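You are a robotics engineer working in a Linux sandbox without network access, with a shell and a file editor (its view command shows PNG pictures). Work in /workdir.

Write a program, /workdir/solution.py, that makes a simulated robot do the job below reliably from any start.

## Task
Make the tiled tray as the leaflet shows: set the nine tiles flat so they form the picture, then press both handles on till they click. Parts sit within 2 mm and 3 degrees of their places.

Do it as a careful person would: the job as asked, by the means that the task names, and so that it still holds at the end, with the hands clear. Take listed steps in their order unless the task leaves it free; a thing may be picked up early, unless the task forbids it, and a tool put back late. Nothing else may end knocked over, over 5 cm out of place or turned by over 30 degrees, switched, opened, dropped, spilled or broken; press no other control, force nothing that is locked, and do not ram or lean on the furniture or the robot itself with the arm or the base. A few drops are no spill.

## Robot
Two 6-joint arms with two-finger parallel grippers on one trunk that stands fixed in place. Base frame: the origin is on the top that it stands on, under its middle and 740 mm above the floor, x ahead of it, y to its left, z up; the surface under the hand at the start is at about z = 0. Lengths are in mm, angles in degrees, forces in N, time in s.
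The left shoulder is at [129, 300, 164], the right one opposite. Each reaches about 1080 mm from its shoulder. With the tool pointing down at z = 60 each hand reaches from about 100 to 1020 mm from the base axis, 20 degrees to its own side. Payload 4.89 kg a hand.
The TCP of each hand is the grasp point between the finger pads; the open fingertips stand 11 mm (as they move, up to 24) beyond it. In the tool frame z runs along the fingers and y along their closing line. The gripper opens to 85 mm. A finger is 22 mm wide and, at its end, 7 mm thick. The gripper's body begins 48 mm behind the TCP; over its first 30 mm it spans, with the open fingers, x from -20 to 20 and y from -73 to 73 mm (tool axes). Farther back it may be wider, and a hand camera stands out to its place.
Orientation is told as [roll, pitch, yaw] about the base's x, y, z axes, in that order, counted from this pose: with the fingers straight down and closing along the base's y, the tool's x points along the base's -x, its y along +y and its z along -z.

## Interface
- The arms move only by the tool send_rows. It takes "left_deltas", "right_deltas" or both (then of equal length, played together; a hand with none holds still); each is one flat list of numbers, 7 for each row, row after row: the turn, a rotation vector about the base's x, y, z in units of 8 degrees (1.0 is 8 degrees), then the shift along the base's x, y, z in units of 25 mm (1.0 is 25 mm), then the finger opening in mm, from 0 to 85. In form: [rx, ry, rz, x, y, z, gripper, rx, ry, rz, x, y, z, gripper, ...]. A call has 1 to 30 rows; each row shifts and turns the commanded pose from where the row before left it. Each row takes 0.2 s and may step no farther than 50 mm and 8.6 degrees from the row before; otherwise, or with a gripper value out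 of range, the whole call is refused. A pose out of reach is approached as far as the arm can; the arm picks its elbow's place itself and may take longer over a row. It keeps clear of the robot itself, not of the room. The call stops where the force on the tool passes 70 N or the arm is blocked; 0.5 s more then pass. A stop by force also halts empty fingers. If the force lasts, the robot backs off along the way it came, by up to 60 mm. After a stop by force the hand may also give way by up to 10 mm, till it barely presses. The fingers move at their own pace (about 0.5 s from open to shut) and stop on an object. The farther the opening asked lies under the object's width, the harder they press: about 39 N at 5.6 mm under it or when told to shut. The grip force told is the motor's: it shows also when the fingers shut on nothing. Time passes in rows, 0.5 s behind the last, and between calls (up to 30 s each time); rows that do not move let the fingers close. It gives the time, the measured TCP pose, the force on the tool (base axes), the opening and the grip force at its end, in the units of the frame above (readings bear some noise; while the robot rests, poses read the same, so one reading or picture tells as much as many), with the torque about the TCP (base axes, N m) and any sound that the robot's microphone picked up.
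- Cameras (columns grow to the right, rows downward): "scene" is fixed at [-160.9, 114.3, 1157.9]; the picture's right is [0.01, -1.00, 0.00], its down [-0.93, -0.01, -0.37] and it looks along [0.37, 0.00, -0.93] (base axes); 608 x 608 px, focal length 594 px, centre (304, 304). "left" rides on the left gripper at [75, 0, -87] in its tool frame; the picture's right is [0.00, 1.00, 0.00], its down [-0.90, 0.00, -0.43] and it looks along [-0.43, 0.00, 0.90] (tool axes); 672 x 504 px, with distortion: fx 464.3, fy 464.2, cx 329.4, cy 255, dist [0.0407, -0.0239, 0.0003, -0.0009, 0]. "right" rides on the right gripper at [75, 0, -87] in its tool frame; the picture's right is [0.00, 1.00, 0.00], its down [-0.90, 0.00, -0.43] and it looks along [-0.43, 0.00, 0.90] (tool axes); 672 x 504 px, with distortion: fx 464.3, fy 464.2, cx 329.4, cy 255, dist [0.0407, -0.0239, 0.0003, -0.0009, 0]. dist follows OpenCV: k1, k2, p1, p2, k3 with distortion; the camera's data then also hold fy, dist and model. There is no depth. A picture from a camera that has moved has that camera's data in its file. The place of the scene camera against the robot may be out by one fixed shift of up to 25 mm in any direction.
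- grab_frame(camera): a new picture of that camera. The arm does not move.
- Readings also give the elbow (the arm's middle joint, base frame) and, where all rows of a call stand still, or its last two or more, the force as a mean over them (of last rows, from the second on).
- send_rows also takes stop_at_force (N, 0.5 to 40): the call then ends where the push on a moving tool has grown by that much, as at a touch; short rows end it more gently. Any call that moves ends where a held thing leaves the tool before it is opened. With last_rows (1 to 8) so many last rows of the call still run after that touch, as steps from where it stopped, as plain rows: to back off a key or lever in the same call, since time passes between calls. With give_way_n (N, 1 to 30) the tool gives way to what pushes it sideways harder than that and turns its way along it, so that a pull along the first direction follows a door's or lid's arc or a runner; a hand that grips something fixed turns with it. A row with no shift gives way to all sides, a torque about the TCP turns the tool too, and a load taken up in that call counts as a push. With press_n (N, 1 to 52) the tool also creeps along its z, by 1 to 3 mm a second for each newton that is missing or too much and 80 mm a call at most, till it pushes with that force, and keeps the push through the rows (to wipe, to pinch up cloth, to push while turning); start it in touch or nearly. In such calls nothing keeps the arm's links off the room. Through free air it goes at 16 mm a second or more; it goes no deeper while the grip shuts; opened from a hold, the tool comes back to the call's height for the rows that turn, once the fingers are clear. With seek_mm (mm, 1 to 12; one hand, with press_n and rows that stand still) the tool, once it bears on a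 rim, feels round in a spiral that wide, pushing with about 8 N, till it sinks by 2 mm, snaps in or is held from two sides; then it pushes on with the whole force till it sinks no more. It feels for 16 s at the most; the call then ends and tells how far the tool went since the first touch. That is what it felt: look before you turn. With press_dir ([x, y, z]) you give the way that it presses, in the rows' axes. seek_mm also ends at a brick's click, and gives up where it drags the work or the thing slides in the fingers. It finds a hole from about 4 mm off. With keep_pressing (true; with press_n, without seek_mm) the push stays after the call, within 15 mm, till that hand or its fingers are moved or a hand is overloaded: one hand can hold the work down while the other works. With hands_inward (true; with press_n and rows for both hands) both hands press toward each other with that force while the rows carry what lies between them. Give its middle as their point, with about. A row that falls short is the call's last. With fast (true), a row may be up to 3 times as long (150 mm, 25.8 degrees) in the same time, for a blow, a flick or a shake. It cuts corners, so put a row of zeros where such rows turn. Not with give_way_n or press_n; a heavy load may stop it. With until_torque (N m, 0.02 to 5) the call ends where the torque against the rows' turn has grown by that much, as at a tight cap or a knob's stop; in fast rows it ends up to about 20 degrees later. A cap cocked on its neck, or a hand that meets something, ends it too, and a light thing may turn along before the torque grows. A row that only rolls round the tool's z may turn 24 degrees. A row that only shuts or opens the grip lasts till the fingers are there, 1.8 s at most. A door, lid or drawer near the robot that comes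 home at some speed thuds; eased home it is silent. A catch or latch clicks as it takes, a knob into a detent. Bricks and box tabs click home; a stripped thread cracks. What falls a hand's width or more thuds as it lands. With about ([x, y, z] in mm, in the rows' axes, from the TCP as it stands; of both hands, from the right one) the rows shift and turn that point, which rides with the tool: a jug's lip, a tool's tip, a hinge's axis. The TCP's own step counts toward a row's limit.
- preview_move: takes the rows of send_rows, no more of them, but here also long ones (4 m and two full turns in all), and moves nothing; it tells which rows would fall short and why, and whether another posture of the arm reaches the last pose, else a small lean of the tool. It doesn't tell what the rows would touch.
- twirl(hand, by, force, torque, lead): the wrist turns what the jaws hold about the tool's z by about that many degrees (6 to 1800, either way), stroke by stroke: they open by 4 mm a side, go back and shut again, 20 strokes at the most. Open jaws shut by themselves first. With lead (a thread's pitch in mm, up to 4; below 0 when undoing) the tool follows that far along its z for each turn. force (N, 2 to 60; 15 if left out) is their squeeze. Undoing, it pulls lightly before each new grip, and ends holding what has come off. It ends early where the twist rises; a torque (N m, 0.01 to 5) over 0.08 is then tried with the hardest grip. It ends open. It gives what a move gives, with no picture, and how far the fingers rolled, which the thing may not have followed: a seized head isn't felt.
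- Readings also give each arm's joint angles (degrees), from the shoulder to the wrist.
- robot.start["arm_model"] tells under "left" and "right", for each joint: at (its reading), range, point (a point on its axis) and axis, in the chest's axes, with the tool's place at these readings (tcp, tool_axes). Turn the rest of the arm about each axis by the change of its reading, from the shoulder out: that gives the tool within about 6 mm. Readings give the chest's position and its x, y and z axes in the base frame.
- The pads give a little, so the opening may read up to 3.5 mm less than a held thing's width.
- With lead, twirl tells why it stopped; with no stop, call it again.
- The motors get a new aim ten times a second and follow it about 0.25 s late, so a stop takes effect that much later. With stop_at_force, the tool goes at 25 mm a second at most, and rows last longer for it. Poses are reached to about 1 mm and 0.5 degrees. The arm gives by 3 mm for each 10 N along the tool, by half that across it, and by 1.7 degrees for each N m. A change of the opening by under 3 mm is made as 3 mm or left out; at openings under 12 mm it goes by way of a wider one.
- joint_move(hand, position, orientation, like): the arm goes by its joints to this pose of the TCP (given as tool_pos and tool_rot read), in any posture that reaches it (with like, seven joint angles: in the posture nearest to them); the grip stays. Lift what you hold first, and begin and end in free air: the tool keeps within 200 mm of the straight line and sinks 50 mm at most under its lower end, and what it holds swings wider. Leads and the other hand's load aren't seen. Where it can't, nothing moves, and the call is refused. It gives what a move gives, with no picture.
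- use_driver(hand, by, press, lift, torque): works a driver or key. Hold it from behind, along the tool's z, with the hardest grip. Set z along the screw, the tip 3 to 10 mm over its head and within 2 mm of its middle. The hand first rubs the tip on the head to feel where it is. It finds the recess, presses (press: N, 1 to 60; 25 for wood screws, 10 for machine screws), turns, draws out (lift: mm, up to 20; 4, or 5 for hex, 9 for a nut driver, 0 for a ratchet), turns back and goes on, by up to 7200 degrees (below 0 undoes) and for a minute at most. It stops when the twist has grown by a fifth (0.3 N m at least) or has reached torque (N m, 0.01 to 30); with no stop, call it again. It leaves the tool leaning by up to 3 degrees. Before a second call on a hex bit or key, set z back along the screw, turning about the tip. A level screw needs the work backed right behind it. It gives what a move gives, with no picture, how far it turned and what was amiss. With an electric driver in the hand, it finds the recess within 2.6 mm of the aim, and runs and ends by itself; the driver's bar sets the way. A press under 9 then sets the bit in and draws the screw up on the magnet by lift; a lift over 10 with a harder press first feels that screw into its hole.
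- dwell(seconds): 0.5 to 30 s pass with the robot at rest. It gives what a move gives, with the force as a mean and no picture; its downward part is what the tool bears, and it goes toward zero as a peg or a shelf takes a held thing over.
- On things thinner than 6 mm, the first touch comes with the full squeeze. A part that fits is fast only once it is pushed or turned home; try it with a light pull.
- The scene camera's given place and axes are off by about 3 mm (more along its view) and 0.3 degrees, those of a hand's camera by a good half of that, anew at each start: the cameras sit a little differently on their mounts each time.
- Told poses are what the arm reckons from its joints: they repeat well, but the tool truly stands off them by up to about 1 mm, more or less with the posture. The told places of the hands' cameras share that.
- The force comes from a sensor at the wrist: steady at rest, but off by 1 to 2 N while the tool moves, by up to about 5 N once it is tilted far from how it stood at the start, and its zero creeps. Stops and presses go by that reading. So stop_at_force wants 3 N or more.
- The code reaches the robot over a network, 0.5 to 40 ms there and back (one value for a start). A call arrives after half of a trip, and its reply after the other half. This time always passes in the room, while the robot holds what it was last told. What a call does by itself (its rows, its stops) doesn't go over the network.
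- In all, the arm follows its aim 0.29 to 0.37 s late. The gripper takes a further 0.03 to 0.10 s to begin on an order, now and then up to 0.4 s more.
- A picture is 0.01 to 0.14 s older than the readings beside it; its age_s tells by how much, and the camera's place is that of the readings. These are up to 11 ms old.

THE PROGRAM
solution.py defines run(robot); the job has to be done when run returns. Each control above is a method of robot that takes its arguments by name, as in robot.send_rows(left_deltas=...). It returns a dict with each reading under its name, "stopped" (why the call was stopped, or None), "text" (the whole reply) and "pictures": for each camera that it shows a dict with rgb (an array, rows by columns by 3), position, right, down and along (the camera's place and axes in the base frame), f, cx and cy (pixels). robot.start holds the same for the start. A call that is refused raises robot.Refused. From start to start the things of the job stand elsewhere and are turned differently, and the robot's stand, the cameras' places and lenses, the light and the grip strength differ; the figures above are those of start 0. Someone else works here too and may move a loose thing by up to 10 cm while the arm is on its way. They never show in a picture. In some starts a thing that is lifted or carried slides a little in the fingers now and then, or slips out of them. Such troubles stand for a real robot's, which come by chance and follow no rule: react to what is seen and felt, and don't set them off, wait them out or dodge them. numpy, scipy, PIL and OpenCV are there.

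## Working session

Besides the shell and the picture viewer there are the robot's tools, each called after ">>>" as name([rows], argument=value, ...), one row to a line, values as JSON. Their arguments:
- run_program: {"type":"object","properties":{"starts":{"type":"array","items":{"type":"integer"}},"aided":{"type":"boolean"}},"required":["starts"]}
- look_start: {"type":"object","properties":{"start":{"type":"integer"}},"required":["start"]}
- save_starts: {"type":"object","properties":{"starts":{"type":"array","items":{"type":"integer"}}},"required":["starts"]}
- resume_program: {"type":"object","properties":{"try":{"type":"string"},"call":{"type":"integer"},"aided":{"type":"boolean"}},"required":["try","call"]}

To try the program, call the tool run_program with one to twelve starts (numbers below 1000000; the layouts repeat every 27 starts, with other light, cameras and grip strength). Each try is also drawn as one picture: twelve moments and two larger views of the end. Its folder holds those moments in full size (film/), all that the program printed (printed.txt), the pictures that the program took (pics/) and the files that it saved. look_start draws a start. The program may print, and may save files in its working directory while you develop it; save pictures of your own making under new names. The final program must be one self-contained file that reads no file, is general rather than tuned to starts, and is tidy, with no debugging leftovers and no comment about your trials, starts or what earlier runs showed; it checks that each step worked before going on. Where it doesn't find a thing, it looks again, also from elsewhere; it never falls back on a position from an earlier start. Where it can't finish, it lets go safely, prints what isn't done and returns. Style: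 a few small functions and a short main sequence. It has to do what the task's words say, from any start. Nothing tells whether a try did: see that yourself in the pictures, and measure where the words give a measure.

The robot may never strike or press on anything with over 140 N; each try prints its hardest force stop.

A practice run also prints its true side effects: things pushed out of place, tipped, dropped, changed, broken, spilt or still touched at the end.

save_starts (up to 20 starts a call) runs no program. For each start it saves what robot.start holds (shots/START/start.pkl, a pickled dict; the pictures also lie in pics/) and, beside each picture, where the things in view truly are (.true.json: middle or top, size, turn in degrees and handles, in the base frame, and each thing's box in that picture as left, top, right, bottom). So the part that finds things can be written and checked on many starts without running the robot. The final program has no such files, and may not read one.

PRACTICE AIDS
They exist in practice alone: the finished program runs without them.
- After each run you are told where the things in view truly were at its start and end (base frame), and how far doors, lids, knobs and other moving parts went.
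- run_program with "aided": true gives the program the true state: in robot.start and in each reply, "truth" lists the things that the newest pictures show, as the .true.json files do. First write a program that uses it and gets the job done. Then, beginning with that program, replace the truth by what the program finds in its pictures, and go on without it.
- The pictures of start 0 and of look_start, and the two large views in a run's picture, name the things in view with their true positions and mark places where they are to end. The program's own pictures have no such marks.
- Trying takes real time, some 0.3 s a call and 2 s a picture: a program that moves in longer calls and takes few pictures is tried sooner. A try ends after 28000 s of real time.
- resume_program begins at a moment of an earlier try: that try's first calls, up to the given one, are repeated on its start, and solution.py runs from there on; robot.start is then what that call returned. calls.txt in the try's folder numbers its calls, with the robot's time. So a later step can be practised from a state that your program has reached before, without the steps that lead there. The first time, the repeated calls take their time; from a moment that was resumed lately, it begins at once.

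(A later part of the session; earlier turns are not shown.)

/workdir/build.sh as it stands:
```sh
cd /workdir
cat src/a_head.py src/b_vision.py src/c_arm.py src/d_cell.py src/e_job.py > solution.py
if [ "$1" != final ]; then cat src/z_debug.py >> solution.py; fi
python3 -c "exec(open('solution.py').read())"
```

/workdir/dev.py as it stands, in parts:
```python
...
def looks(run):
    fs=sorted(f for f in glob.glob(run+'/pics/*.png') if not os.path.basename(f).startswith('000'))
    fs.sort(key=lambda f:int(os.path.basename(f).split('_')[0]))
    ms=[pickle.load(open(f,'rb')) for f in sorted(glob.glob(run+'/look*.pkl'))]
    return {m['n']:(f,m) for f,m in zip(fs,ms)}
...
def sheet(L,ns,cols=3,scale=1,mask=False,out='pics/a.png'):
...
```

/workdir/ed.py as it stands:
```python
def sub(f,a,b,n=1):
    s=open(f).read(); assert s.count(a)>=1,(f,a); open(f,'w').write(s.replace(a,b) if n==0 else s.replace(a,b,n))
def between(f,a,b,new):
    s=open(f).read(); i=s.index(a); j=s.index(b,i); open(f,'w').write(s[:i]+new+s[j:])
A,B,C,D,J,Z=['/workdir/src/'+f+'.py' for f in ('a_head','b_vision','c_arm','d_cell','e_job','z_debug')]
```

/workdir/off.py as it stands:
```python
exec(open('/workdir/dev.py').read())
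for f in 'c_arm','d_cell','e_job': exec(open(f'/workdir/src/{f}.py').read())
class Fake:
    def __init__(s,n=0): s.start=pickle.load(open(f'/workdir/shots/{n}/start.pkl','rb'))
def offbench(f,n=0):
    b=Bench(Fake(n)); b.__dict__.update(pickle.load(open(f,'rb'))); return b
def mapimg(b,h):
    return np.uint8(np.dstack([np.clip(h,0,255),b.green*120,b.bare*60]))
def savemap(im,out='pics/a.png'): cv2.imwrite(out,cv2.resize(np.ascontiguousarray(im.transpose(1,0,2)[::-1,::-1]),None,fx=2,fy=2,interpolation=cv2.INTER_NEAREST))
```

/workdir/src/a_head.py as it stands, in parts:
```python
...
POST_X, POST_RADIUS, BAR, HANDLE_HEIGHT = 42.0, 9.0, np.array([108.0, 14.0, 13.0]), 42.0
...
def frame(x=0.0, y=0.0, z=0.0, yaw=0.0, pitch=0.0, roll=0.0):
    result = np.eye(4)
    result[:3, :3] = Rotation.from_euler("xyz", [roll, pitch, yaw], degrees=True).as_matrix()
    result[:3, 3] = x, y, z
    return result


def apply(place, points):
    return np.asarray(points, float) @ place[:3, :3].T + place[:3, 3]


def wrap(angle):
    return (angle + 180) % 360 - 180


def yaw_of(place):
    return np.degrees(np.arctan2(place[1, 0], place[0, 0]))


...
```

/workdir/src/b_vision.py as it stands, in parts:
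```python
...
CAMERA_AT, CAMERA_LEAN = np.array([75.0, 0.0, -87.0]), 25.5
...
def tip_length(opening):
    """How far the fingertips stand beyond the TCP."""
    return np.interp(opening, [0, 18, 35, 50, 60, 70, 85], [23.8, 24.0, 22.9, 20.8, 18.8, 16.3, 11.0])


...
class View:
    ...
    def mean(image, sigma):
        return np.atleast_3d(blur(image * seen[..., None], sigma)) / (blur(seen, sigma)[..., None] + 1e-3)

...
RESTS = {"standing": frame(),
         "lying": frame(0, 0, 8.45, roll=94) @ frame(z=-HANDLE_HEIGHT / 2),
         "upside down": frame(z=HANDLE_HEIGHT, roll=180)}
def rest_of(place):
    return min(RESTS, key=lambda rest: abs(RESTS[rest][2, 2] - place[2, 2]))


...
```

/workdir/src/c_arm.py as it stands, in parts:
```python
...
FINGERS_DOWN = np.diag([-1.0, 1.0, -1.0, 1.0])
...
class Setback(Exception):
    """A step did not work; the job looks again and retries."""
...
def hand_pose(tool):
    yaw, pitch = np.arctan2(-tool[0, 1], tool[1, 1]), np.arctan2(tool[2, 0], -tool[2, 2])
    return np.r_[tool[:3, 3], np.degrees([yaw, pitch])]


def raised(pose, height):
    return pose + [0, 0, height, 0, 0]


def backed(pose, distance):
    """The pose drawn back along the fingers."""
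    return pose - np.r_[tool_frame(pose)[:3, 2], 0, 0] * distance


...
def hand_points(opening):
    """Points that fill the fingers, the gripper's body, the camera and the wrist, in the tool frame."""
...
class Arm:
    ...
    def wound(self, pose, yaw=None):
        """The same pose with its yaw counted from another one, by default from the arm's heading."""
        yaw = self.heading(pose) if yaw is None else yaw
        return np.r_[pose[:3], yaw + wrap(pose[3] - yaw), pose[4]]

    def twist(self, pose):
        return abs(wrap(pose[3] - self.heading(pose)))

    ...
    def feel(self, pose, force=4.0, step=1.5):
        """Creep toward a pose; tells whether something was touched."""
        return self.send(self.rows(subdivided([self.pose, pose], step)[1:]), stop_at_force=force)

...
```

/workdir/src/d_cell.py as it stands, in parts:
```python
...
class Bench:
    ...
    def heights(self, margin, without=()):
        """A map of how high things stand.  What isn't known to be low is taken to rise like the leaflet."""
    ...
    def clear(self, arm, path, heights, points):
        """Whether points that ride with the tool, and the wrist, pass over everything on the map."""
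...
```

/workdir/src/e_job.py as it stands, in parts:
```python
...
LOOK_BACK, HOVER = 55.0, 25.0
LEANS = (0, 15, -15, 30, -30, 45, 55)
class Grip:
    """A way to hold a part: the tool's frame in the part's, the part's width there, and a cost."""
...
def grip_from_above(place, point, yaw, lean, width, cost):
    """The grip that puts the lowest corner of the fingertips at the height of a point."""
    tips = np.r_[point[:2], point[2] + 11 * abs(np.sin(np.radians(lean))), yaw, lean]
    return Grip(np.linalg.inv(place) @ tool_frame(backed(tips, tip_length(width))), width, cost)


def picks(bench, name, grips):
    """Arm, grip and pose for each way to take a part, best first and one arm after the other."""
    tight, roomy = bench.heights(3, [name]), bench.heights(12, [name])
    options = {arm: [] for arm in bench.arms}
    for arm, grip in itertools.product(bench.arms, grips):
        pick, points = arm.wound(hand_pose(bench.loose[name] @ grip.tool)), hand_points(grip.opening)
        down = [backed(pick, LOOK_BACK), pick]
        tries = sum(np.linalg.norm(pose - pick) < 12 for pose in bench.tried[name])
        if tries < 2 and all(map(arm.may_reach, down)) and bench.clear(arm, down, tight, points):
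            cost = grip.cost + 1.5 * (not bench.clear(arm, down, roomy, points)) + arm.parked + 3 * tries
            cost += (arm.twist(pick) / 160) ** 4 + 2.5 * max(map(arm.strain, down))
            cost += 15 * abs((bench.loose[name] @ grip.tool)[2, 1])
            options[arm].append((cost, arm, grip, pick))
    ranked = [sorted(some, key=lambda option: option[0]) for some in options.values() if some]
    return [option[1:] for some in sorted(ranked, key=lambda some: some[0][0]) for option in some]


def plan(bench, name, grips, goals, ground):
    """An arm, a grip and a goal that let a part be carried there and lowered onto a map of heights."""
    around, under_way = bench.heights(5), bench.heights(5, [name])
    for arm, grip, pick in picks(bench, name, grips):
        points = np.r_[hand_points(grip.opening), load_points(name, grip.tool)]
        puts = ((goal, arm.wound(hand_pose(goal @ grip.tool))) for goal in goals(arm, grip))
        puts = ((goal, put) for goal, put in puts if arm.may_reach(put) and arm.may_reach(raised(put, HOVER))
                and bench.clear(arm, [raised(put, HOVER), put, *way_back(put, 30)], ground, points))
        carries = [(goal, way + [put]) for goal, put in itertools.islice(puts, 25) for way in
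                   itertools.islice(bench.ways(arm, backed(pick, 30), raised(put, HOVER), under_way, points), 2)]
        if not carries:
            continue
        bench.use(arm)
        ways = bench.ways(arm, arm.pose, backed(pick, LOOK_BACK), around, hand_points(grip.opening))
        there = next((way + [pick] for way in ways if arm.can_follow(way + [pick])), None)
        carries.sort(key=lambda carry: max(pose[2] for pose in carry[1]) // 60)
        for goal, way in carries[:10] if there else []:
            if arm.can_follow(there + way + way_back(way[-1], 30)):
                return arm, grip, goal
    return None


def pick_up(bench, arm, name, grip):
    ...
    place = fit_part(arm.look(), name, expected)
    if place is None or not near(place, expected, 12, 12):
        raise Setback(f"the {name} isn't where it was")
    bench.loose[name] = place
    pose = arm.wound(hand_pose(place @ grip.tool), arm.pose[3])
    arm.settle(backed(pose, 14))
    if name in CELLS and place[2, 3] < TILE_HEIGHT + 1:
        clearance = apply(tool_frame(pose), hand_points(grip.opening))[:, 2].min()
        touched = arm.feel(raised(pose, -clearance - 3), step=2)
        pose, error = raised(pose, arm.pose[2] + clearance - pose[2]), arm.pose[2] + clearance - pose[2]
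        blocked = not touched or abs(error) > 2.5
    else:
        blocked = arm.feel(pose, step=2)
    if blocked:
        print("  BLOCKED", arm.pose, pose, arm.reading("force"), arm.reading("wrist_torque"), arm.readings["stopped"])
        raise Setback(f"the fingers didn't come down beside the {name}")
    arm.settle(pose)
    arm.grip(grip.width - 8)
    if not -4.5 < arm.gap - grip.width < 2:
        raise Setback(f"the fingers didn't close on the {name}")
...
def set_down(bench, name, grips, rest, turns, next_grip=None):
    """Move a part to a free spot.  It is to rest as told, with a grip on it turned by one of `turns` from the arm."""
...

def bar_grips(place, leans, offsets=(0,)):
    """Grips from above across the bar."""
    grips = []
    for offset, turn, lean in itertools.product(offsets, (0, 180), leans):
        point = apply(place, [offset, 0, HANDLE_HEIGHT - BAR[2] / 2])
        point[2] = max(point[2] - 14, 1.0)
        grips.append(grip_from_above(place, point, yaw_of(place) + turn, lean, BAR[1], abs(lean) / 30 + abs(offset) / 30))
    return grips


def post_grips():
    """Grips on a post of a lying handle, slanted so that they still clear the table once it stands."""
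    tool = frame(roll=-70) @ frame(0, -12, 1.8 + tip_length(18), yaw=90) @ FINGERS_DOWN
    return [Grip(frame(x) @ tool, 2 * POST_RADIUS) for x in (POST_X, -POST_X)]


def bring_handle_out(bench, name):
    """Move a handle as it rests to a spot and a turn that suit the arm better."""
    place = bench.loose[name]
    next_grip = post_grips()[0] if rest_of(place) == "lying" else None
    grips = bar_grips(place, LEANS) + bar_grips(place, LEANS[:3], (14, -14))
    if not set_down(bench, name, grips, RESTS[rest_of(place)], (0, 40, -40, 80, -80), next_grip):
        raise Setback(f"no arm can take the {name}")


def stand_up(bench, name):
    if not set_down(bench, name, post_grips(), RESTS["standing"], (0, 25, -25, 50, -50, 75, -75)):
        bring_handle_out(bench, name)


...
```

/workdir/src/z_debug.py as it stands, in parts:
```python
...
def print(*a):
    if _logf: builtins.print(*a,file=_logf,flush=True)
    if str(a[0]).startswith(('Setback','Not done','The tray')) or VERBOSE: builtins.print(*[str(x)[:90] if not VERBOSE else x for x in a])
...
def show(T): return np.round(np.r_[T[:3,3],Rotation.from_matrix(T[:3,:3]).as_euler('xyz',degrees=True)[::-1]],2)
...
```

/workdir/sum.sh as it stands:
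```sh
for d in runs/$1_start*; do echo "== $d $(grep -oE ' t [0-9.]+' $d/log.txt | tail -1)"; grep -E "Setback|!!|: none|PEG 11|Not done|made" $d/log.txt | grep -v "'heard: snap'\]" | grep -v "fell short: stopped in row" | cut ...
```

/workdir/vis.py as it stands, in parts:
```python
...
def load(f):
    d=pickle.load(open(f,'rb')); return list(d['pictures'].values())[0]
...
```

```bash
cd /workdir && cat > /tmp/e.py <<'E'
exec(open('/workdir/ed.py').read())
sub(J,"""        touched = arm.feel(raised(pose, -clearance - 3), step=2)
        pose, error = raised(pose, arm.pose[2] + clearance - pose[2]), arm.pose[2] + clearance - pose[2]
        blocked = not touched or abs(error) > 2.5
""","""        arm.feel(raised(pose, -clearance - 3), step=2)
        error = arm.pose[2] + clearance - pose[2]
        pose, blocked = raised(pose, error), abs(error) > 2.5
""")
between(J,"def picks(","def plan(",'''def alike(a, b):
    """Whether two poses close the fingers at about the same place, along the same line."""
    return np.linalg.norm(a[:3] - b[:3]) < 30 and abs(wrap(2 * (a[3] - b[3]))) < 40 and abs(abs(a[4]) - abs(b[4])) < 10


def picks(bench, name, grips):
    """Arm, grip and pose for each way to take a part, best first and one arm after the other."""
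    tight, roomy = bench.heights(3, [name]), bench.heights(12, [name])
    options = {arm: [] for arm in bench.arms}
    for arm, grip in itertools.product(bench.arms, grips):
        pick = arm.wound(hand_pose(bench.loose[name] @ grip.tool))
        down, points = [backed(pick, LOOK_BACK), pick], np.r_[hand_points(grip.opening), hand_points(grip.width)]
        tries = sum(alike(pose, pick) for pose in bench.tried[name])
        if tries < 3 and all(map(arm.may_reach, down)) and bench.clear(arm, down, tight, points):
            cost = grip.cost + 1.5 * (not bench.clear(arm, down, roomy, points)) + arm.parked + 3 * tries
            cost += (arm.twist(pick) / 160) ** 4 + 2.5 * max(map(arm.strain, down))
            cost += 15 * abs((bench.loose[name] @ grip.tool)[2, 1])
            options[arm].append((cost, arm, grip, pick))
    ranked = [sorted(some, key=lambda option: option[0]) for some in options.values() if some]
    return [option[1:] for some in sorted(ranked, key=lambda some: some[0][0]) for option in some]


''')
between(J,"def bar_grips(","def stand_up(",'''def bar_grips(place, leans, offsets=(0,)):
    """Grips from above across the bar."""
    grips = []
    for offset, turn, lean in itertools.product(offsets, (0, 180), leans):
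        point = apply(place, [offset, 0, HANDLE_HEIGHT - BAR[2] / 2])
        point[2] = max(point[2] - 14, 1.0)
        grips.append(grip_from_above(place, point, yaw_of(place) + turn, lean, BAR[1], abs(lean) / 30 + abs(offset) / 30))
    return grips


def post_grips(slant=70, spin=0, cost=0.0):
    """Grips across a post, from the handle's side.  At the usual slant they clear the table as it lies and as it stands."""
    tool = frame(roll=-slant) @ frame(0, -12, 1.8 + tip_length(18), yaw=90 + spin) @ FINGERS_DOWN
    return [Grip(frame(x) @ tool, 2 * POST_RADIUS, cost) for x in (POST_X, -POST_X)]


def bring_handle_out(bench, name):
    """Move a handle as it rests to a spot and a turn that suit the arm better."""
    place = bench.loose[name]
    next_grip = post_grips()[0] if rest_of(place) == "lying" else None
    grips = bar_grips(place, LEANS) + bar_grips(place, LEANS[:3], (14, -14))
    if not set_down(bench, name, grips, RESTS[rest_of(place)], (0, 40, -40, 80, -80), next_grip):
        raise Setback(f"no arm can take the {name}")


''')
E
python3 /tmp/e.py; cat > t21.py <<'E'
exec(open('/workdir/off.py').read())
b=offbench('runs/029_start24/bench083.pkl',24)
name='first handle'
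pl=b.loose[name]; print(show(pl))
for g in post_grips():
    T=pl@g.tool
    print(hand_pose(T), 'tip', apply(T,[0,0,24]), 'low', apply(T,hand_points(18))[:,2].min(), 'in handle', apply(g.tool,[[0,0,24],[11,0,24],[-11,0,24],CAMERA_AT]))
E
python3 t21.py
```

```text
[421.74   7.18   9.91  79.06  -0.    94.  ]
[450.78  44.34  28.6  169.06 -24.  ] tip [441.19  46.19   6.68] low 2.2043249816398998 in handle [[ 42.    -2.41  11.89]
 [ 42.    -6.18  22.23]
 [ 42.     1.35   1.56]
 [ 42.    76.24 120.33]]
[434.83 -38.13  28.6  169.06 -24.  ] tip [425.25 -36.28   6.68] low 2.2043249816398998 in handle [[-42.    -2.41  11.89]
 [-42.    -6.18  22.23]
 [-42.     1.35   1.56]
 [-42.    76.24 120.33]]
```

```bash
cd /workdir && cat > /tmp/e.py <<'E'
exec(open('/workdir/ed.py').read())
between(J,"def bar_grips(","def stand_up(",'''def grips_over(place, point, turn, width, leans, cost):
    """Grips from above at a point of a handle, with the camera on either side."""
    point = apply(place, point)
    point[2] = max(point[2] - 14, 1.0)
    return [grip_from_above(place, point, yaw_of(place) + turn + side, lean, width, abs(lean) / 30 + cost)
            for side, lean in itertools.product((0, 180), leans)]


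def bar_grips(place, leans, offset=0):
    return grips_over(place, [offset, 0, HANDLE_HEIGHT - BAR[2] / 2], 0, BAR[1], leans, abs(offset) / 30)


def post_grips(side=0, cost=0.0):
    """Grips on a post from one side of a handle, slanted to clear the table as it lies and as it stands."""
    tool = frame(yaw=side, roll=-70) @ frame(0, -12, 1.8 + tip_length(18), yaw=90) @ FINGERS_DOWN
    return [Grip(frame(x) @ tool, 2 * POST_RADIUS, cost) for x in (POST_X, -POST_X)]


def bring_handle_out(bench, name):
    """Move a handle as it rests to a spot and a turn that suit the arm better."""
    place, next_grip = bench.loose[name], None
    grips = bar_grips(place, LEANS) + bar_grips(place, LEANS[:3], 14) + bar_grips(place, LEANS[:3], -14)
    if rest_of(place) == "lying":
        next_grip = post_grips()[0]
        for x in POST_X, -POST_X:
            grips += grips_over(place, [x, 0, 9], 90, 2 * POST_RADIUS, LEANS[:3], 1)
    elif rest_of(place) == "standing":
        grips += post_grips(0, 3) + post_grips(180, 3)
    if not set_down(bench, name, grips, RESTS[rest_of(place)], (0, 40, -40, 80, -80), next_grip):
        raise Setback(f"no arm can take the {name}")


''')
E
python3 /tmp/e.py; cat > t21.py <<'E'
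exec(open('/workdir/off.py').read())
b=offbench('runs/029_start24/bench083.pkl',24)
name='first handle'
pl=b.loose[name]; print(show(pl))
gs=[]
for x in POST_X,-POST_X: gs+=grips_over(pl,[x,0,9],90,18,LEANS[:3],1)
print([(a.name,np.round(p)) for a,g,p in picks(b,name,gs)])
E
python3 t21.py; sh build.sh
```

```text
[421.74   7.18   9.91  79.06  -0.    94.  ]
[('left', array([439.,  47.,  25., -11.,   0.])), ('left', array([423., -36.,  25., -11.,   0.])), ('left', array([432.,  48.,  27., -11., -15.])), ('left', array([429., -37.,  27., -11.,  15.])), ('left', array([416., -35.,  27., -11., -15.])), ('left', array([ 423.,  -36.,   25., -191.,   -0.])), ('left', array([ 416.,  -35.,   27., -191.,   15.])), ('left', array([ 432.,   48.,   27., -191.,   15.])), ('right', array([423., -36.,  25., -11.,   0.])), ('right', array([439.,  47.,  25., -11.,   0.])), ('right', array([432.,  48.,  27., -11., -15.])), ('right', array([429., -37.,  27., -11.,  15.])), ('right', array([416., -35.,  27., -11., -15.])), ('right', array([423., -36.,  25., 169.,  -0.])), ('right', array([432.,  48.,  27., 169.,  15.])), ('right', array([416., -35.,  27., 169.,  15.]))]
```

>>> run_program(starts=[24,100,101,102,103,104,105,106,107,108])

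```text
start 24: the program ran to its end; ended at 821 s after 598 calls; force stops 0; side effects: none; picture: runs/030_start24/film.png
truly, at the start (base frame, mm): oak board middle [297.0, 67.0, 12.0], turned -90.0 degrees; sun tile middle [76.0, -77.0, 5.0], turned 4.0 degrees; flag tile middle [39.0, 122.0, 5.0], turned -43.0 degrees; swallow tile middle [50.0, 246.0, 5.0], turned 20.0 degrees; mainsail tile middle [198.0, 393.0, 5.0], turned -45.0 degrees; lighthouse tile middle [450.0, 274.0, 5.0], turned -171.0 degrees; hull tile middle [143.0, -236.0, 5.0], turned 52.0 degrees; wave tile middle [138.0, 24.0, 5.0], turned -38.0 degrees; tray handle middle [301.0, 369.0, 8.0], turned -152.0 degrees; tray handle middle [443.0, 3.0, 8.0], turned -11.0 degrees; leaflet middle [601.0, 109.0, 133.0], turned -93.0 degrees; grout box middle [692.0, 557.0, 85.0], turned -86.0 degrees
truly, at the end (base frame, mm): oak board middle [297.0, 67.0, 12.0], turned -90.0 degrees; sun tile middle [352.0, 121.0, 19.0], turned -90.0 degrees; flag tile middle [351.0, 68.0, 19.0], turned -90.0 degrees; swallow tile middle [351.0, 13.0, 19.0], turned -90.0 degrees; foresail tile middle [298.0, 122.0, 19.0], turned -90.0 degrees; mainsail tile middle [297.0, 68.0, 19.0], turned -90.0 degrees; lighthouse tile middle [298.0, 13.0, 19.0], turned -90.0 degrees; sardine tile middle [243.0, 122.0, 19.0], turned -90.0 degrees; hull tile middle [243.0, 68.0, 19.0], turned -90.0 degrees; wave tile middle [243.0, 13.0, 19.0], turned -90.0 degrees; tray handle middle [297.0, 174.0, 35.0], turned 90.0 degrees; tray handle middle [297.0, -40.0, 35.0], turned 90.0 degrees
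The tray is made.

start 100: the program ran to its end; ended at 866 s after 527 calls; force stops 0; side effects: none; picture: runs/030_start100/film.png
truly, at the start (base frame, mm): oak board middle [178.0, -185.0, 12.0], turned 97.0 degrees; sun tile middle [354.0, -283.0, 5.0], turned -134.0 degrees; flag tile middle [122.0, 229.0, 5.0], turned 122.0 degrees; swallow tile middle [387.0, 102.0, 5.0], turned 123.0 degrees; foresail tile middle [367.0, -172.0, 5.0], turned 41.0 degrees; mainsail tile middle [420.0, -32.0, 5.0], turned -31.0 degrees; lighthouse tile middle [262.0, 4.0, 5.0], turned -51.0 degrees; sardine tile middle [216.0, -399.0, 5.0], turned -43.0 degrees; hull tile middle [367.0, -390.0, 5.0], turned 106.0 degrees; wave tile middle [139.0, 77.0, 5.0], turned 145.0 degrees; tray handle middle [379.0, 216.0, 8.0], turned 12.0 degrees; tray handle middle [435.0, -542.0, 8.0], turned -174.0 degrees; grout box middle [692.0, 307.0, 85.0], turned -86.0 degrees; leaflet middle [579.0, -110.0, 133.0], turned -91.0 degrees; felt pad box middle [642.0, -661.0, 55.0], turned -100.0 degrees; cork sheet box middle [642.0, -653.0, 20.0], turned -94.0 degrees
truly, at the end (base frame, mm): oak board middle [178.0, -185.0, 12.0], turned 97.0 degrees; sun tile middle [224.0, -124.0, 19.0], turned -82.0 degrees; flag tile middle [232.0, -178.0, 19.0], turned -83.0 degrees; swallow tile middle [239.0, -232.0, 19.0], turned -83.0 degrees; foresail tile middle [171.0, -131.0, 19.0], turned -83.0 degrees; mainsail tile middle [178.0, -185.0, 19.0], turned -83.0 degrees; lighthouse tile middle [184.0, -239.0, 19.0], turned -83.0 degrees; sardine tile middle [117.0, -139.0, 19.0], turned -83.0 degrees; hull tile middle [125.0, -192.0, 19.0], turned -83.0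 degrees; wave tile middle [130.0, -246.0, 19.0], turned -83.0 degrees; tray handle middle [192.0, -291.0, 35.0], turned 97.0 degrees; tray handle middle [164.0, -79.0, 35.0], turned 98.0 degrees
Setback: the fingers didn't close on the sardine
Setback: the second handle has moved in the fingers
The tray is made.

start 101: the program ran to its end; ended at 763 s after 513 calls; force stops 0; side effects: none; picture: runs/030_start101/film.png
truly, at the start (base frame, mm): oak board middle [274.0, -141.0, 12.0], turned -90.0 degrees; sun tile middle [378.0, -507.0, 5.0], turned -55.0 degrees; flag tile middle [121.0, 257.0, 5.0], turned -15.0 degrees; swallow tile middle [252.0, 276.0, 5.0], turned -26.0 degrees; foresail tile middle [233.0, -438.0, 5.0], turned -45.0 degrees; mainsail tile middle [71.0, 97.0, 5.0], turned 51.0 degrees; lighthouse tile middle [181.0, 99.0, 5.0], turned 105.0 degrees; sardine tile middle [310.0, -324.0, 5.0], turned -147.0 degrees; wave tile middle [101.0, -161.0, 5.0], turned 10.0 degrees; tray handle middle [377.0, 147.0, 8.0], turned -99.0 degrees; tray handle middle [117.0, -292.0, 8.0], turned 8.0 degrees; leaflet middle [556.0, -276.0, 133.0], turned -94.0 degrees; grout box middle [642.0, 307.0, 85.0], turned -86.0 degrees
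truly, at the end (base frame, mm): oak board middle [274.0, -141.0, 12.0], turned -90.0 degrees; sun tile middle [328.0, -87.0, 19.0], turned -90.0 degrees; flag tile middle [328.0, -140.0, 19.0], turned -90.0 degrees; swallow tile middle [329.0, -195.0, 19.0], turned -90.0 degrees; foresail tile middle [274.0, -86.0, 19.0], turned -90.0 degrees; mainsail tile middle [275.0, -141.0, 19.0], turned -90.0 degrees; lighthouse tile middle [275.0, -196.0, 19.0], turned -90.0 degrees; sardine tile middle [219.0, -87.0, 19.0], turned -89.0 degrees; hull tile middle [220.0, -142.0, 19.0], turned -90.0 degrees; wave tile middle [220.0, -196.0, 19.0], turned -90.0 degrees; tray handle middle [273.0, -34.0, 35.0], turned 90.0 degrees; tray handle middle [275.0, -248.0, 35.0], turned 90.0 degrees
Setback: the sun isn't where it was
The tray is made.

start 102: the program ran to its end; ended at 806 s after 458 calls; force stops 0; side effects: none; picture: runs/030_start102/film.png
truly, at the start (base frame, mm): oak board middle [227.0, -210.0, 12.0], turned -66.0 degrees; sun tile middle [439.0, -342.0, 5.0], turned -66.0 degrees; flag tile middle [332.0, 1.0, 5.0], turned -29.0 degrees; swallow tile middle [238.0, 31.0, 5.0], turned -71.0 degrees; foresail tile middle [349.0, -436.0, 5.0], turned -151.0 degrees; mainsail tile middle [134.0, 141.0, 5.0], turned -16.0 degrees; lighthouse tile middle [137.0, 51.0, 5.0], turned 24.0 degrees; sardine tile middle [240.0, -674.0, 5.0], turned 48.0 degrees; hull tile middle [337.0, -551.0, 5.0], turned 170.0 degrees; wave tile middle [438.0, -178.0, 5.0], turned 81.0 degrees; tray handle middle [286.0, 165.0, 8.0], turned 130.0 degrees; tray handle middle [233.0, -469.0, 8.0], turned 18.0 degrees; leaflet middle [614.0, -203.0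, 133.0], turned -83.0 degrees; grout box middle [692.0, 308.0, 85.0], turned -86.0 degrees
truly, at the end (base frame, mm): oak board middle [227.0, -211.0, 12.0], turned -66.0 degrees; sun tile middle [254.0, -138.0, 19.0], turned -66.0 degrees; flag tile middle [276.0, -189.0, 19.0], turned -66.0 degrees; swallow tile middle [299.0, -238.0, 19.0], turned -66.0 degrees; foresail tile middle [204.0, -161.0, 19.0], turned -66.0 degrees; mainsail tile middle [227.0, -211.0, 19.0], turned -66.0 degrees; lighthouse tile middle [249.0, -260.0, 19.0], turned -66.0 degrees; sardine tile middle [156.0, -183.0, 19.0], turned -66.0 degrees; hull tile middle [177.0, -232.0, 19.0], turned -66.0 degrees; wave tile middle [200.0, -282.0, 19.0], turned -66.0 degrees; tray handle middle [183.0, -113.0, 35.0], turned 114.0 degrees; tray handle middle [271.0, -308.0, 35.0], turned 114.0 degrees
Setback: the hull isn't in its pocket
The tray is made.

start 103: the program ran to its end; ended at 766 s after 452 calls; force stops 0; side effects: none; picture: runs/030_start103/film.png
truly, at the start (base frame, mm): oak board middle [209.0, -72.0, 12.0], turned -3.0 degrees; sun tile middle [243.0, -455.0, 5.0], turned 165.0 degrees; flag tile middle [326.0, 258.0, 5.0], turned -84.0 degrees; swallow tile middle [364.0, 134.0, 5.0], turned 165.0 degrees; foresail tile middle [416.0, -200.0, 5.0], turned 56.0 degrees; mainsail tile middle [165.0, 174.0, 5.0], turned -77.0 degrees; lighthouse tile middle [414.0, 224.0, 5.0], turned -146.0 degrees; sardine tile middle [72.0, -281.0, 5.0], turned 169.0 degrees; hull tile middle [316.0, -235.0, 5.0], turned -164.0 degrees; wave tile middle [282.0, 78.0, 5.0], turned -69.0 degrees; tray handle middle [405.0, 31.0, 8.0], turned -174.0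 degrees; tray handle middle [447.0, -390.0, 8.0], turned -7.0 degrees; grout box middle [692.0, 458.0, 85.0], turned -86.0 degrees; leaflet middle [572.0, 96.0, 133.0], turned -87.0 degrees
truly, at the end (base frame, mm): oak board middle [209.0, -72.0, 12.0], turned -3.0 degrees; sun tile middle [157.0, -16.0, 19.0], turned -3.0 degrees; flag tile middle [211.0, -17.0, 19.0], turned -3.0 degrees; swallow tile middle [266.0, -20.0, 19.0], turned -3.0 degrees; foresail tile middle [155.0, -69.0, 19.0], turned -3.0 degrees; mainsail tile middle [209.0, -72.0, 19.0], turned -3.0 degrees; lighthouse tile middle [264.0, -74.0, 19.0], turned -3.0 degrees; sardine tile middle [153.0, -124.0, 19.0], turned -3.0 degrees; hull tile middle [207.0, -126.0, 19.0], turned -3.0 degrees; wave tile middle [261.0, -129.0, 19.0], turned -3.0 degrees; tray handle middle [102.0, -67.0, 35.0], turned 177.0 degrees; tray handle middle [316.0, -77.0, 35.0], turned 177.0 degrees
The tray is made.

start 104: the program ran to its end; ended at 820 s after 546 calls; force stops 0; side effects: none; picture: runs/030_start104/film.png
truly, at the start (base frame, mm): oak board middle [264.0, -120.0, 12.0], turned -97.0 degrees; flag tile middle [184.0, 300.0, 5.0], turned -177.0 degrees; swallow tile middle [453.0, -131.0, 5.0], turned 67.0 degrees; foresail tile middle [212.0, -435.0, 5.0], turned -129.0 degrees; mainsail tile middle [447.0, 15.0, 5.0], turned -99.0 degrees; lighthouse tile middle [270.0, 105.0, 5.0], turned -175.0 degrees; hull tile middle [231.0, -547.0, 5.0], turned -152.0 degrees; wave tile middle [432.0, 113.0, 5.0], turned -55.0 degrees; tray handle middle [343.0, 282.0, 8.0], turned -16.0 degrees; tray handle middle [398.0, -456.0, 8.0], turned 143.0 degrees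; grout box middle [692.0, 358.0, 85.0], turned -86.0 degrees
truly, at the end (base frame, mm): oak board middle [264.0, -119.0, 12.0], turned -97.0 degrees; sun tile middle [325.0, -73.0, 19.0], turned -97.0 degrees; flag tile middle [318.0, -127.0, 19.0], turned -97.0 degrees; swallow tile middle [312.0, -181.0, 19.0], turned -97.0 degrees; foresail tile middle [272.0, -66.0, 19.0], turned -98.0 degrees; mainsail tile middle [264.0, -120.0, 19.0], turned -97.0 degrees; lighthouse tile middle [258.0, -174.0, 19.0], turned -98.0 degrees; sardine tile middle [217.0, -59.0, 19.0], turned -97.0 degrees; hull tile middle [211.0, -113.0, 19.0], turned -98.0 degrees; wave tile middle [204.0, -166.0, 19.0], turned -97.0 degrees; tray handle middle [278.0, -13.0, 35.0], turned 83.0 degrees; tray handle middle [251.0, -226.0, 35.0], turned 83.0 degrees
The tray is made.

start 105: the program ran to its end; ended at 871 s after 645 calls; force stops 0; side effects: none; picture: runs/030_start105/film.png
truly, at the start (base frame, mm): oak board middle [297.0, 67.0, 12.0], turned -90.0 degrees; sun tile middle [76.0, -77.0, 5.0], turned 4.0 degrees; flag tile middle [39.0, 122.0, 5.0], turned -43.0 degrees; swallow tile middle [50.0, 246.0, 5.0], turned 20.0 degrees; foresail tile middle [414.0, -306.0, 5.0], turned 135.0 degrees; lighthouse tile middle [450.0, 274.0, 5.0], turned -171.0 degrees; sardine tile middle [352.0, -173.0, 5.0], turned 97.0 degrees; hull tile middle [143.0, -236.0, 5.0], turned 52.0 degrees; wave tile middle [138.0, 24.0, 5.0], turned -38.0 degrees; tray handle middle [301.0, 369.0, 8.0], turned -152.0 degrees; tray handle middle [443.0, 3.0, 8.0], turned -11.0 degrees; leaflet middle [601.0, 109.0, 133.0], turned -93.0 degrees; grout box middle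 [692.0, 557.0, 85.0], turned -86.0 degrees
truly, at the end (base frame, mm): oak board middle [297.0, 67.0, 12.0], turned -90.0 degrees; sun tile middle [351.0, 122.0, 19.0], turned -90.0 degrees; flag tile middle [351.0, 68.0, 19.0], turned -90.0 degrees; swallow tile middle [351.0, 13.0, 19.0], turned -90.0 degrees; foresail tile middle [298.0, 121.0, 19.0], turned -90.0 degrees; mainsail tile middle [297.0, 67.0, 19.0], turned -89.0 degrees; lighthouse tile middle [298.0, 13.0, 19.0], turned -90.0 degrees; sardine tile middle [243.0, 122.0, 19.0], turned -90.0 degrees; hull tile middle [243.0, 67.0, 19.0], turned -90.0 degrees; wave tile middle [243.0, 13.0, 19.0], turned -90.0 degrees; tray handle middle [297.0, 174.0, 35.0], turned 90.0 degrees; tray handle middle [297.0, -40.0, 35.0], turned 90.0 degrees
Setback: the flag isn't where it was
Setback: the right arm fell short: stopped in row 15 (right hand): the held thing left the tool; th
The tray is made.

start 106: the program ran to its end; ended at 712 s after 491 calls; force stops 0; side effects: none; picture: runs/030_start106/film.png
truly, at the start (base frame, mm): oak board middle [323.0, -30.0, 12.0], turned -176.0 degrees; sun tile middle [153.0, -281.0, 5.0], turned -39.0 degrees; flag tile middle [261.0, 265.0, 5.0], turned -54.0 degrees; swallow tile middle [406.0, 155.0, 5.0], turned 20.0 degrees; mainsail tile middle [310.0, 392.0, 5.0], turned -44.0 degrees; lighthouse tile middle [58.0, 272.0, 5.0], turned -176.0 degrees; sardine tile middle [262.0, -207.0, 5.0], turned 173.0 degrees; hull tile middle [215.0, -434.0, 5.0], turned -97.0 degrees; wave tile middle [287.0, 145.0, 5.0], turned -11.0 degrees; tray handle middle [95.0, 72.0, 8.0], turned -88.0 degrees; leaflet middle [569.0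, 68.0, 133.0], turned -89.0 degrees; grout box middle [692.0, 457.0, 85.0], turned -86.0 degrees
truly, at the end (base frame, mm): oak board middle [323.0, -30.0, 12.0], turned -176.0 degrees; sun tile middle [381.0, -81.0, 19.0], turned -176.0 degrees; flag tile middle [327.0, -84.0, 19.0], turned -176.0 degrees; swallow tile middle [273.0, -88.0, 19.0], turned -176.0 degrees; foresail tile middle [378.0, -27.0, 19.0], turned -176.0 degrees; mainsail tile middle [323.0, -30.0, 19.0], turned -177.0 degrees; lighthouse tile middle [269.0, -34.0, 19.0], turned -176.0 degrees; sardine tile middle [374.0, 28.0, 19.0], turned -176.0 degrees; hull tile middle [319.0, 25.0, 19.0], turned -176.0 degrees; wave tile middle [265.0, 21.0, 19.0], turned -176.0 degrees; tray handle middle [430.0, -23.0, 35.0], turned 4.0 degrees; tray handle middle [216.0, -37.0, 35.0], turned 4.0 degrees
Setback: the mainsail isn't in its pocket
The tray is made.

start 107: the program ran to its end; ended at 780 s after 446 calls; force stops 0; side effects: none; picture: runs/030_start107/film.png
truly, at the start (base frame, mm): oak board middle [290.0, -43.0, 12.0], turned -89.0 degrees; sun tile middle [401.0, -282.0, 5.0], turned 135.0 degrees; swallow tile middle [233.0, 152.0, 5.0], turned 29.0 degrees; foresail tile middle [216.0, -302.0, 5.0], turned 79.0 degrees; mainsail tile middle [268.0, 327.0, 5.0], turned 87.0 degrees; lighthouse tile middle [335.0, 150.0, 5.0], turned -172.0 degrees; sardine tile middle [136.0, -94.0, 5.0], turned -53.0 degrees; hull tile middle [181.0, -224.0, 5.0], turned -71.0 degrees; wave tile middle [193.0, 273.0, 5.0], turned 176.0 degrees; tray handle middle [345.0, 306.0, 8.0], turned 178.0 degrees; tray handle middle [308.0, -423.0, 8.0], turned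 -10.0 degrees; leaflet middle [599.0, 31.0, 133.0], turned -85.0 degrees; grout box middle [692.0, 457.0, 85.0], turned -86.0 degrees
truly, at the end (base frame, mm): oak board middle [290.0, -43.0, 12.0], turned -89.0 degrees; sun tile middle [343.0, 12.0, 19.0], turned -89.0 degrees; flag tile middle [345.0, -42.0, 19.0], turned -89.0 degrees; swallow tile middle [346.0, -96.0, 19.0], turned -89.0 degrees; foresail tile middle [290.0, 12.0, 19.0], turned -89.0 degrees; mainsail tile middle [290.0, -43.0, 19.0], turned -88.0 degrees; lighthouse tile middle [292.0, -98.0, 19.0], turned -89.0 degrees; sardine tile middle [235.0, 10.0, 19.0], turned -89.0 degrees; hull tile middle [235.0, -44.0, 19.0], turned -89.0 degrees; wave tile middle [237.0, -98.0, 19.0], turned -89.0 degrees; tray handle middle [289.0, 64.0, 35.0], turned 91.0 degrees; tray handle middle [292.0, -150.0, 35.0], turned 91.0 degrees
Setback: the fingers didn't close on the sun
The tray is made.

start 108: the program ran to its end; ended at 700 s after 483 calls; force stops 0; side effects: none; picture: runs/030_start108/film.png
truly, at the start (base frame, mm): oak board middle [337.0, -23.0, 12.0], turned 179.0 degrees; sun tile middle [260.0, -336.0, 5.0], turned -121.0 degrees; flag tile middle [441.0, 246.0, 5.0], turned 43.0 degrees; swallow tile middle [313.0, 134.0, 5.0], turned 76.0 degrees; foresail tile middle [122.0, -108.0, 5.0], turned 29.0 degrees; mainsail tile middle [147.0, 169.0, 5.0], turned 3.0 degrees; lighthouse tile middle [157.0, 70.0, 5.0], turned -75.0 degrees; sardine tile middle [277.0, -188.0, 5.0], turned 95.0 degrees; hull tile middle [264.0, -478.0, 5.0], turned -86.0 degrees; tray handle middle [322.0, 303.0, 8.0], turned -66.0 degrees; tray handle middle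 [172.0, -326.0, 8.0], turned -1.0 degrees; grout box middle [692.0, 457.0, 85.0], turned -86.0 degrees; leaflet middle [605.0, -83.0, 133.0], turned -81.0 degrees
truly, at the end (base frame, mm): oak board middle [337.0, -24.0, 12.0], turned 179.0 degrees; sun tile middle [390.0, -78.0, 19.0], turned 179.0 degrees; flag tile middle [336.0, -77.0, 19.0], turned 179.0 degrees; swallow tile middle [282.0, -77.0, 19.0], turned 179.0 degrees; foresail tile middle [390.0, -25.0, 19.0], turned 179.0 degrees; mainsail tile middle [337.0, -23.0, 19.0], turned 179.0 degrees; lighthouse tile middle [283.0, -22.0, 19.0], turned 179.0 degrees; sardine tile middle [392.0, 30.0, 19.0], turned 179.0 degrees; hull tile middle [338.0, 31.0, 19.0], turned 179.0 degrees; wave tile middle [283.0, 31.0, 19.0], turned 179.0 degrees; tray handle middle [444.0, -26.0, 35.0], turned -1.0 degrees; tray handle middle [230.0, -21.0, 35.0], turned -1.0 degrees
Setback: the left arm fell short: stopped in row 8 (left hand): the held thing left the tool; the c
The tray is made.
```

View /workdir/runs/030_start100/film.png

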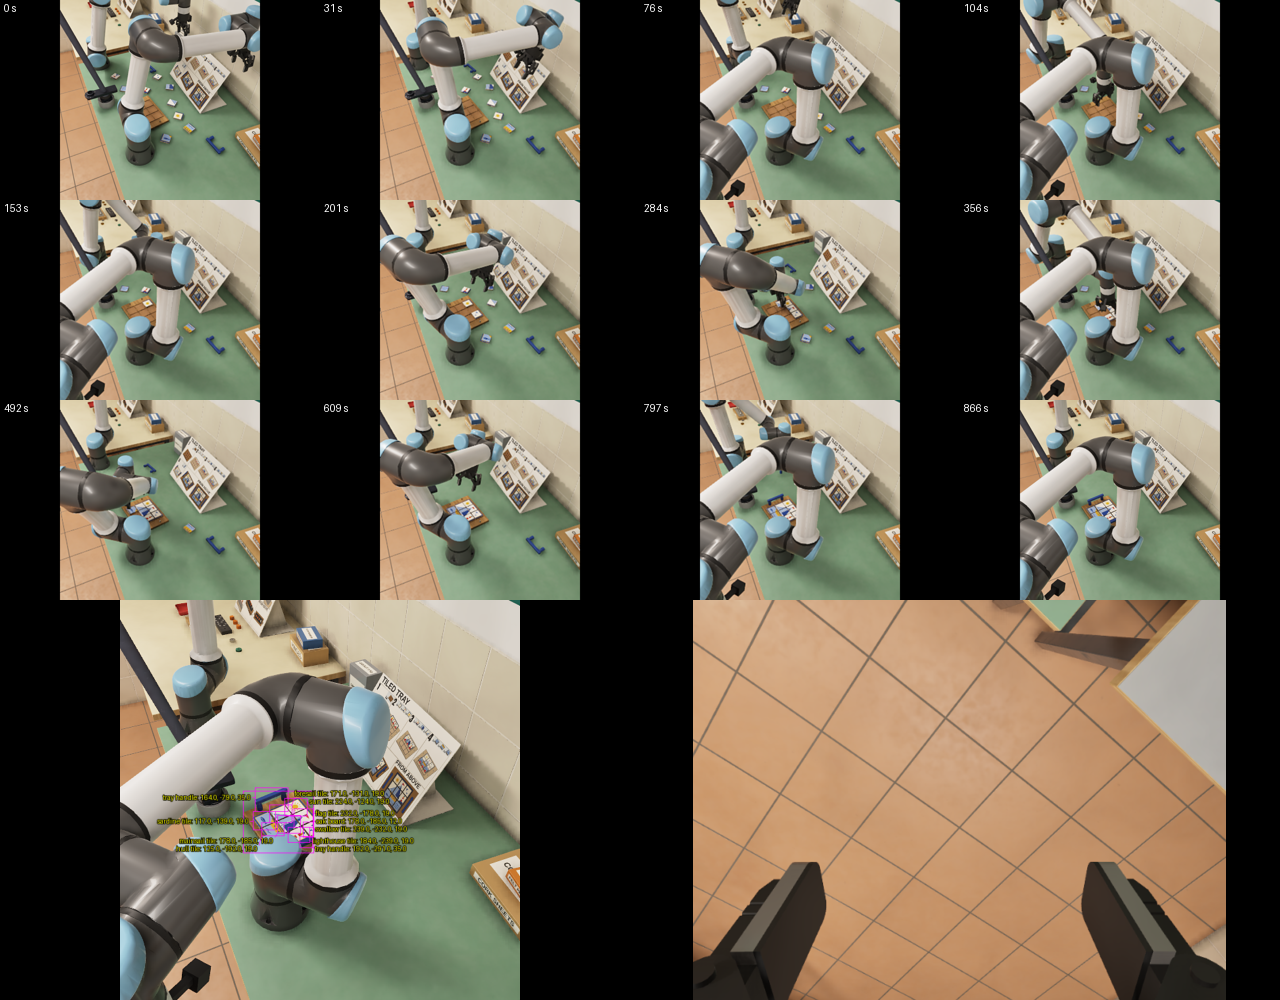

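```bash
cd /workdir && sh sum.sh 030 170; ls runs/030_start100/film; python3 -c "
import json
d=json.load(open('shots/19/pics/000_scene.true.json'))
print(json.dumps(d)[:2500])"
```

```text
== runs/030_start100  t 848.6
plan sardine: none previews 57 looks 41 t 385.9 cpu 57
Setback: the fingers didn't close on the sardine
Setback: the second handle has moved in the fingers
The tray is made.
== runs/030_start101  t 744.9
Setback: the sun isn't where it was
plan foresail: none previews 99 looks 27 t 267.3 cpu 63
plan hull: none previews 128 looks 43 t 491.0 cpu 76
The tray is made.
== runs/030_start102  t 789.0
plan hull: none previews 66 looks 46 t 474.7 cpu 68
Setback: the hull isn't in its pocket
The tray is made.
== runs/030_start103  t 747.5
plan sun: none previews 10 looks 8 t 90.4 cpu 48
plan first handle: none previews 76 looks 51 t 534.4 cpu 74
The tray is made.
== runs/030_start104  t 804.9
plan foresail: none previews 86 looks 31 t 284.2 cpu 58
plan sardine: none previews 124 looks 41 t 460.4 cpu 67
plan hull: none previews 145 looks 49 t 576.0 cpu 75
The tray is made.
== runs/030_start105  t 857.8
Setback: the flag isn't where it was
plan mainsail: none previews 196 looks 42 t 424.9 cpu 68
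   !! t 479.6 right [275.3  51.7  59.3 -78.6  -0.3] gap 42.0 ['stopped in row 15 (right hand): the held thing left the tool; the commanded pose is now the measured one']
plan first handle: none previews 230 looks 61 t 647.1 cpu 83
The tray is made.
== runs/030_start106  t 697.1
Setback: the mainsail isn't in its pocket
plan hull: none previews 124 looks 49 t 490.1 cpu 72
The tray is made.
== runs/030_start107  t 763.7
Setback: the fingers didn't close on the sun
The tray is made.
== runs/030_start108  t 685.7
plan hull: none previews 95 looks 46 t 433.3 cpu 69
   !! t 523.6 left [ 178.4  -270.2    51.5  -164.88   16.3 ] gap 10.2 ['stopped in row 8 (left hand): the held thing left the tool; the commanded pose is now the measured
The tray is made.
== runs/030_start24  t 806.7
plan mainsail: none previews 176 looks 39 t 393.0 cpu 59
plan first handle: none previews 204 looks 55 t 598.7 cpu 71
The tray is made.
00_0s.png
01_31s.png
02_76s.png
03_104s.png
04_153s.png
05_201s.png
06_284s.png
07_356s.png
08_492s.png
09_609s.png
10_797s.png
11_866s.png
{"time_s": 0.0, "things": [{"name": "oak board", "centre": [178.0, -185.0, 12.0], "size": [244.0, 188.0, 24.0], "yaw": 97.0, "tilt": 0, "foot_top_z": [0.0, 24.0], "box": [194, 305, 351, 398]}, {"name": "sun tile", "centre": [354.0, -283.0, 5.0], "size": [50.0, 50.0, 10.0], "yaw": -134.0, "tilt": 0, "foot_top_z": [0.0, 10.0], "box": [364, 343, 396, 370]}, {"name": "flag tile", "centre": [122.0, 229.0, 5.0], "size": [50.0, 50.0, 10.0], "yaw": 122.0, "tilt": 0, "foot_top_z": [0.0, 10.0], "box": [149, 239, 182, 260]}, {"name": "swallow tile", "centre": [387.0, 102.0, 5.0], "size": [50.0, 50.0, 10.0], "yaw": 123.0, "tilt": 0, "foot_top_z": [0.0, 10.0], "box": [283, 236, 314, 256]}, {"name": "foresail tile", "centre": [367.0, -172.0, 5.0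], "size": [50.0, 50.0, 10.0], "yaw": 41.0, "tilt": 0, "foot_top_z": [0.0, 10.0], "box": [338, 308, 371, 332]}, {"name": "mainsail tile", "centre": [420.0, -31.0, 5.0], "size": [50.0, 50.0, 10.0], "yaw": -31.0, "tilt": 0, "foot_top_z": [0.0, 10.0], "box": [330, 265, 354, 283]}, {"name": "lighthouse tile", "centre": [262.0, 4.0, 5.0], "size": [50.0, 50.0, 10.0], "yaw": -51.0, "tilt": 0, "foot_top_z": [0.0, 10.0], "box": [274, 279, 283, 291]}, {"name": "sardine tile", "centre": [217.0, -399.0, 5.0], "size": [50.0, 50.0, 10.0], "yaw": -43.0, "tilt": 0, "foot_top_z": [0.0, 10.0], "box": [330, 410, 365, 441]}, {"name": "hull tile", "centre": [367.0, -390.0, 5.0], "size": [50.0, 50.0, 10.0], "yaw": 106.0, "tilt": 0, "foot_top_z": [0.0, 10.0], "box": [399, 375, 439, 408]}, {"name": "wave tile", "centre": [139.0, 77.0, 5.0], "size": [50.0, 50.0, 10.0], "yaw": 145.0, "tilt": 0, "foot_top_z": [0.0, 10.0], "box": [183, 275, 213, 294]}, {"name": "tray handle", "centre": [379.0, 216.0, 8.0], "size": [18.0, 108.0, 42.0], "yaw": 12.0, "tilt": 94, "foot_top_z": [-2.0, 19.0], "box": [281, 219, 294, 234]}, {"name": "tray handle", "centre": [435.0, -542.0, 8.0], "size": [18.0, 108.0, 42.0], "yaw": -174.0, "tilt": 94, "foot_top_z": [-2.0, 19.0], "box": [475, 408, 541, 465]}, {"name": "grout box", "centre": [692.0, 308.0, 85.0], "size": [120.0, 70.0, 170.0], "yaw": -86.0, "tilt": 0, "foot_top_z": [0.0, 170.0], "box": [342, 156, 379, 185]}, {"name": "leaflet", "centre": [579.0, -109.0, 133.0], "size": [420.0, 193.0, 265.0], "yaw": -91.0, "tilt": 0, "foot_top_z": [0.0, 265.0], "box": [337, 156, 528, 347]}, {"name": "felt pad box", "centre": [642.0, -660.0, 55.0], "size": [100.0, 70.0, 30.0], "yaw": -100.0, "tilt": 0, "foot_top_z": [40.0, 70.0]}, {"name
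```

```bash
cd /workdir && ls pics | head -50; ls runs | head -20
```

```text
248_right.png
a.png
b.png
m0.png
m1.png
m2.png
003_start12
004_start0
005_start0
006_start0
009_start0
010_start0
011_start0
012_start0
013_start0
014_start0
015_start0
015_start12
016_start12
017_start12
018_start12
019_start0
020_start0
020_start12
020_start3
020_start5
```

View /workdir/start0/pics/000_scene.png

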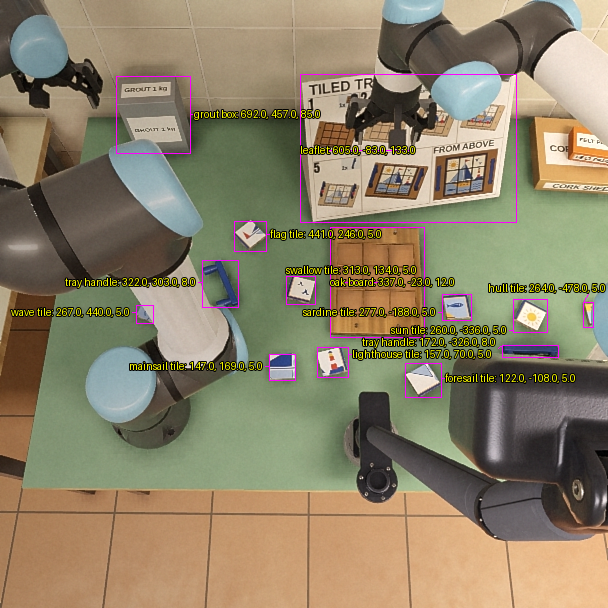

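```bash
cd /workdir && cat > t22.py <<'E'
exec(open('/workdir/off.py').read())
L=looks('runs/030_start108')
# choose the views that show most white (leaflet)
sc=[]
for n,(f,m) in L.items():
    im=cv2.imread(f).astype(int); w=((im.min(2)>150)&(im.max(2)-im.min(2)<25)).mean(); sc.append((w,n))
sc.sort(reverse=True); print(sc[:6])
sheet(L,[9,12,sc[0][1],sc[1][1]],cols=2)
E
python3 t22.py; grep -l leaflet x*.py t*.py; ls runs/00[3-6]*/pics | head -40
```

```text
[(np.float64(0.1523968962585034), 40), (np.float64(0.14891876889644748), 26), (np.float64(0.14256483843537415), 3), (np.float64(0.1418827947845805), 34), (np.float64(0.13715573034769463), 42), (np.float64(0.13450136999244142), 43)]
t22.py
runs/003_start12/pics:
000_left.json
000_left.png
000_right.json
000_right.png
000_scene.json
000_scene.png

runs/004_start0/pics:
000_left.json
000_left.png
000_right.json
000_right.png
000_scene.json
000_scene.png
003_right.json
003_right.png
005_right.json
005_right.png
008_right.json
008_right.png
010_right.json
010_right.png
012_right.json
012_right.png
015_right.json
015_right.png
017_right.json
017_right.png
020_right.json
020_right.png
027_left.json
027_left.png

runs/005_start0/pics:
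000_left.json
000_left.png
000_right.json
000_right.png
000_scene.json
```

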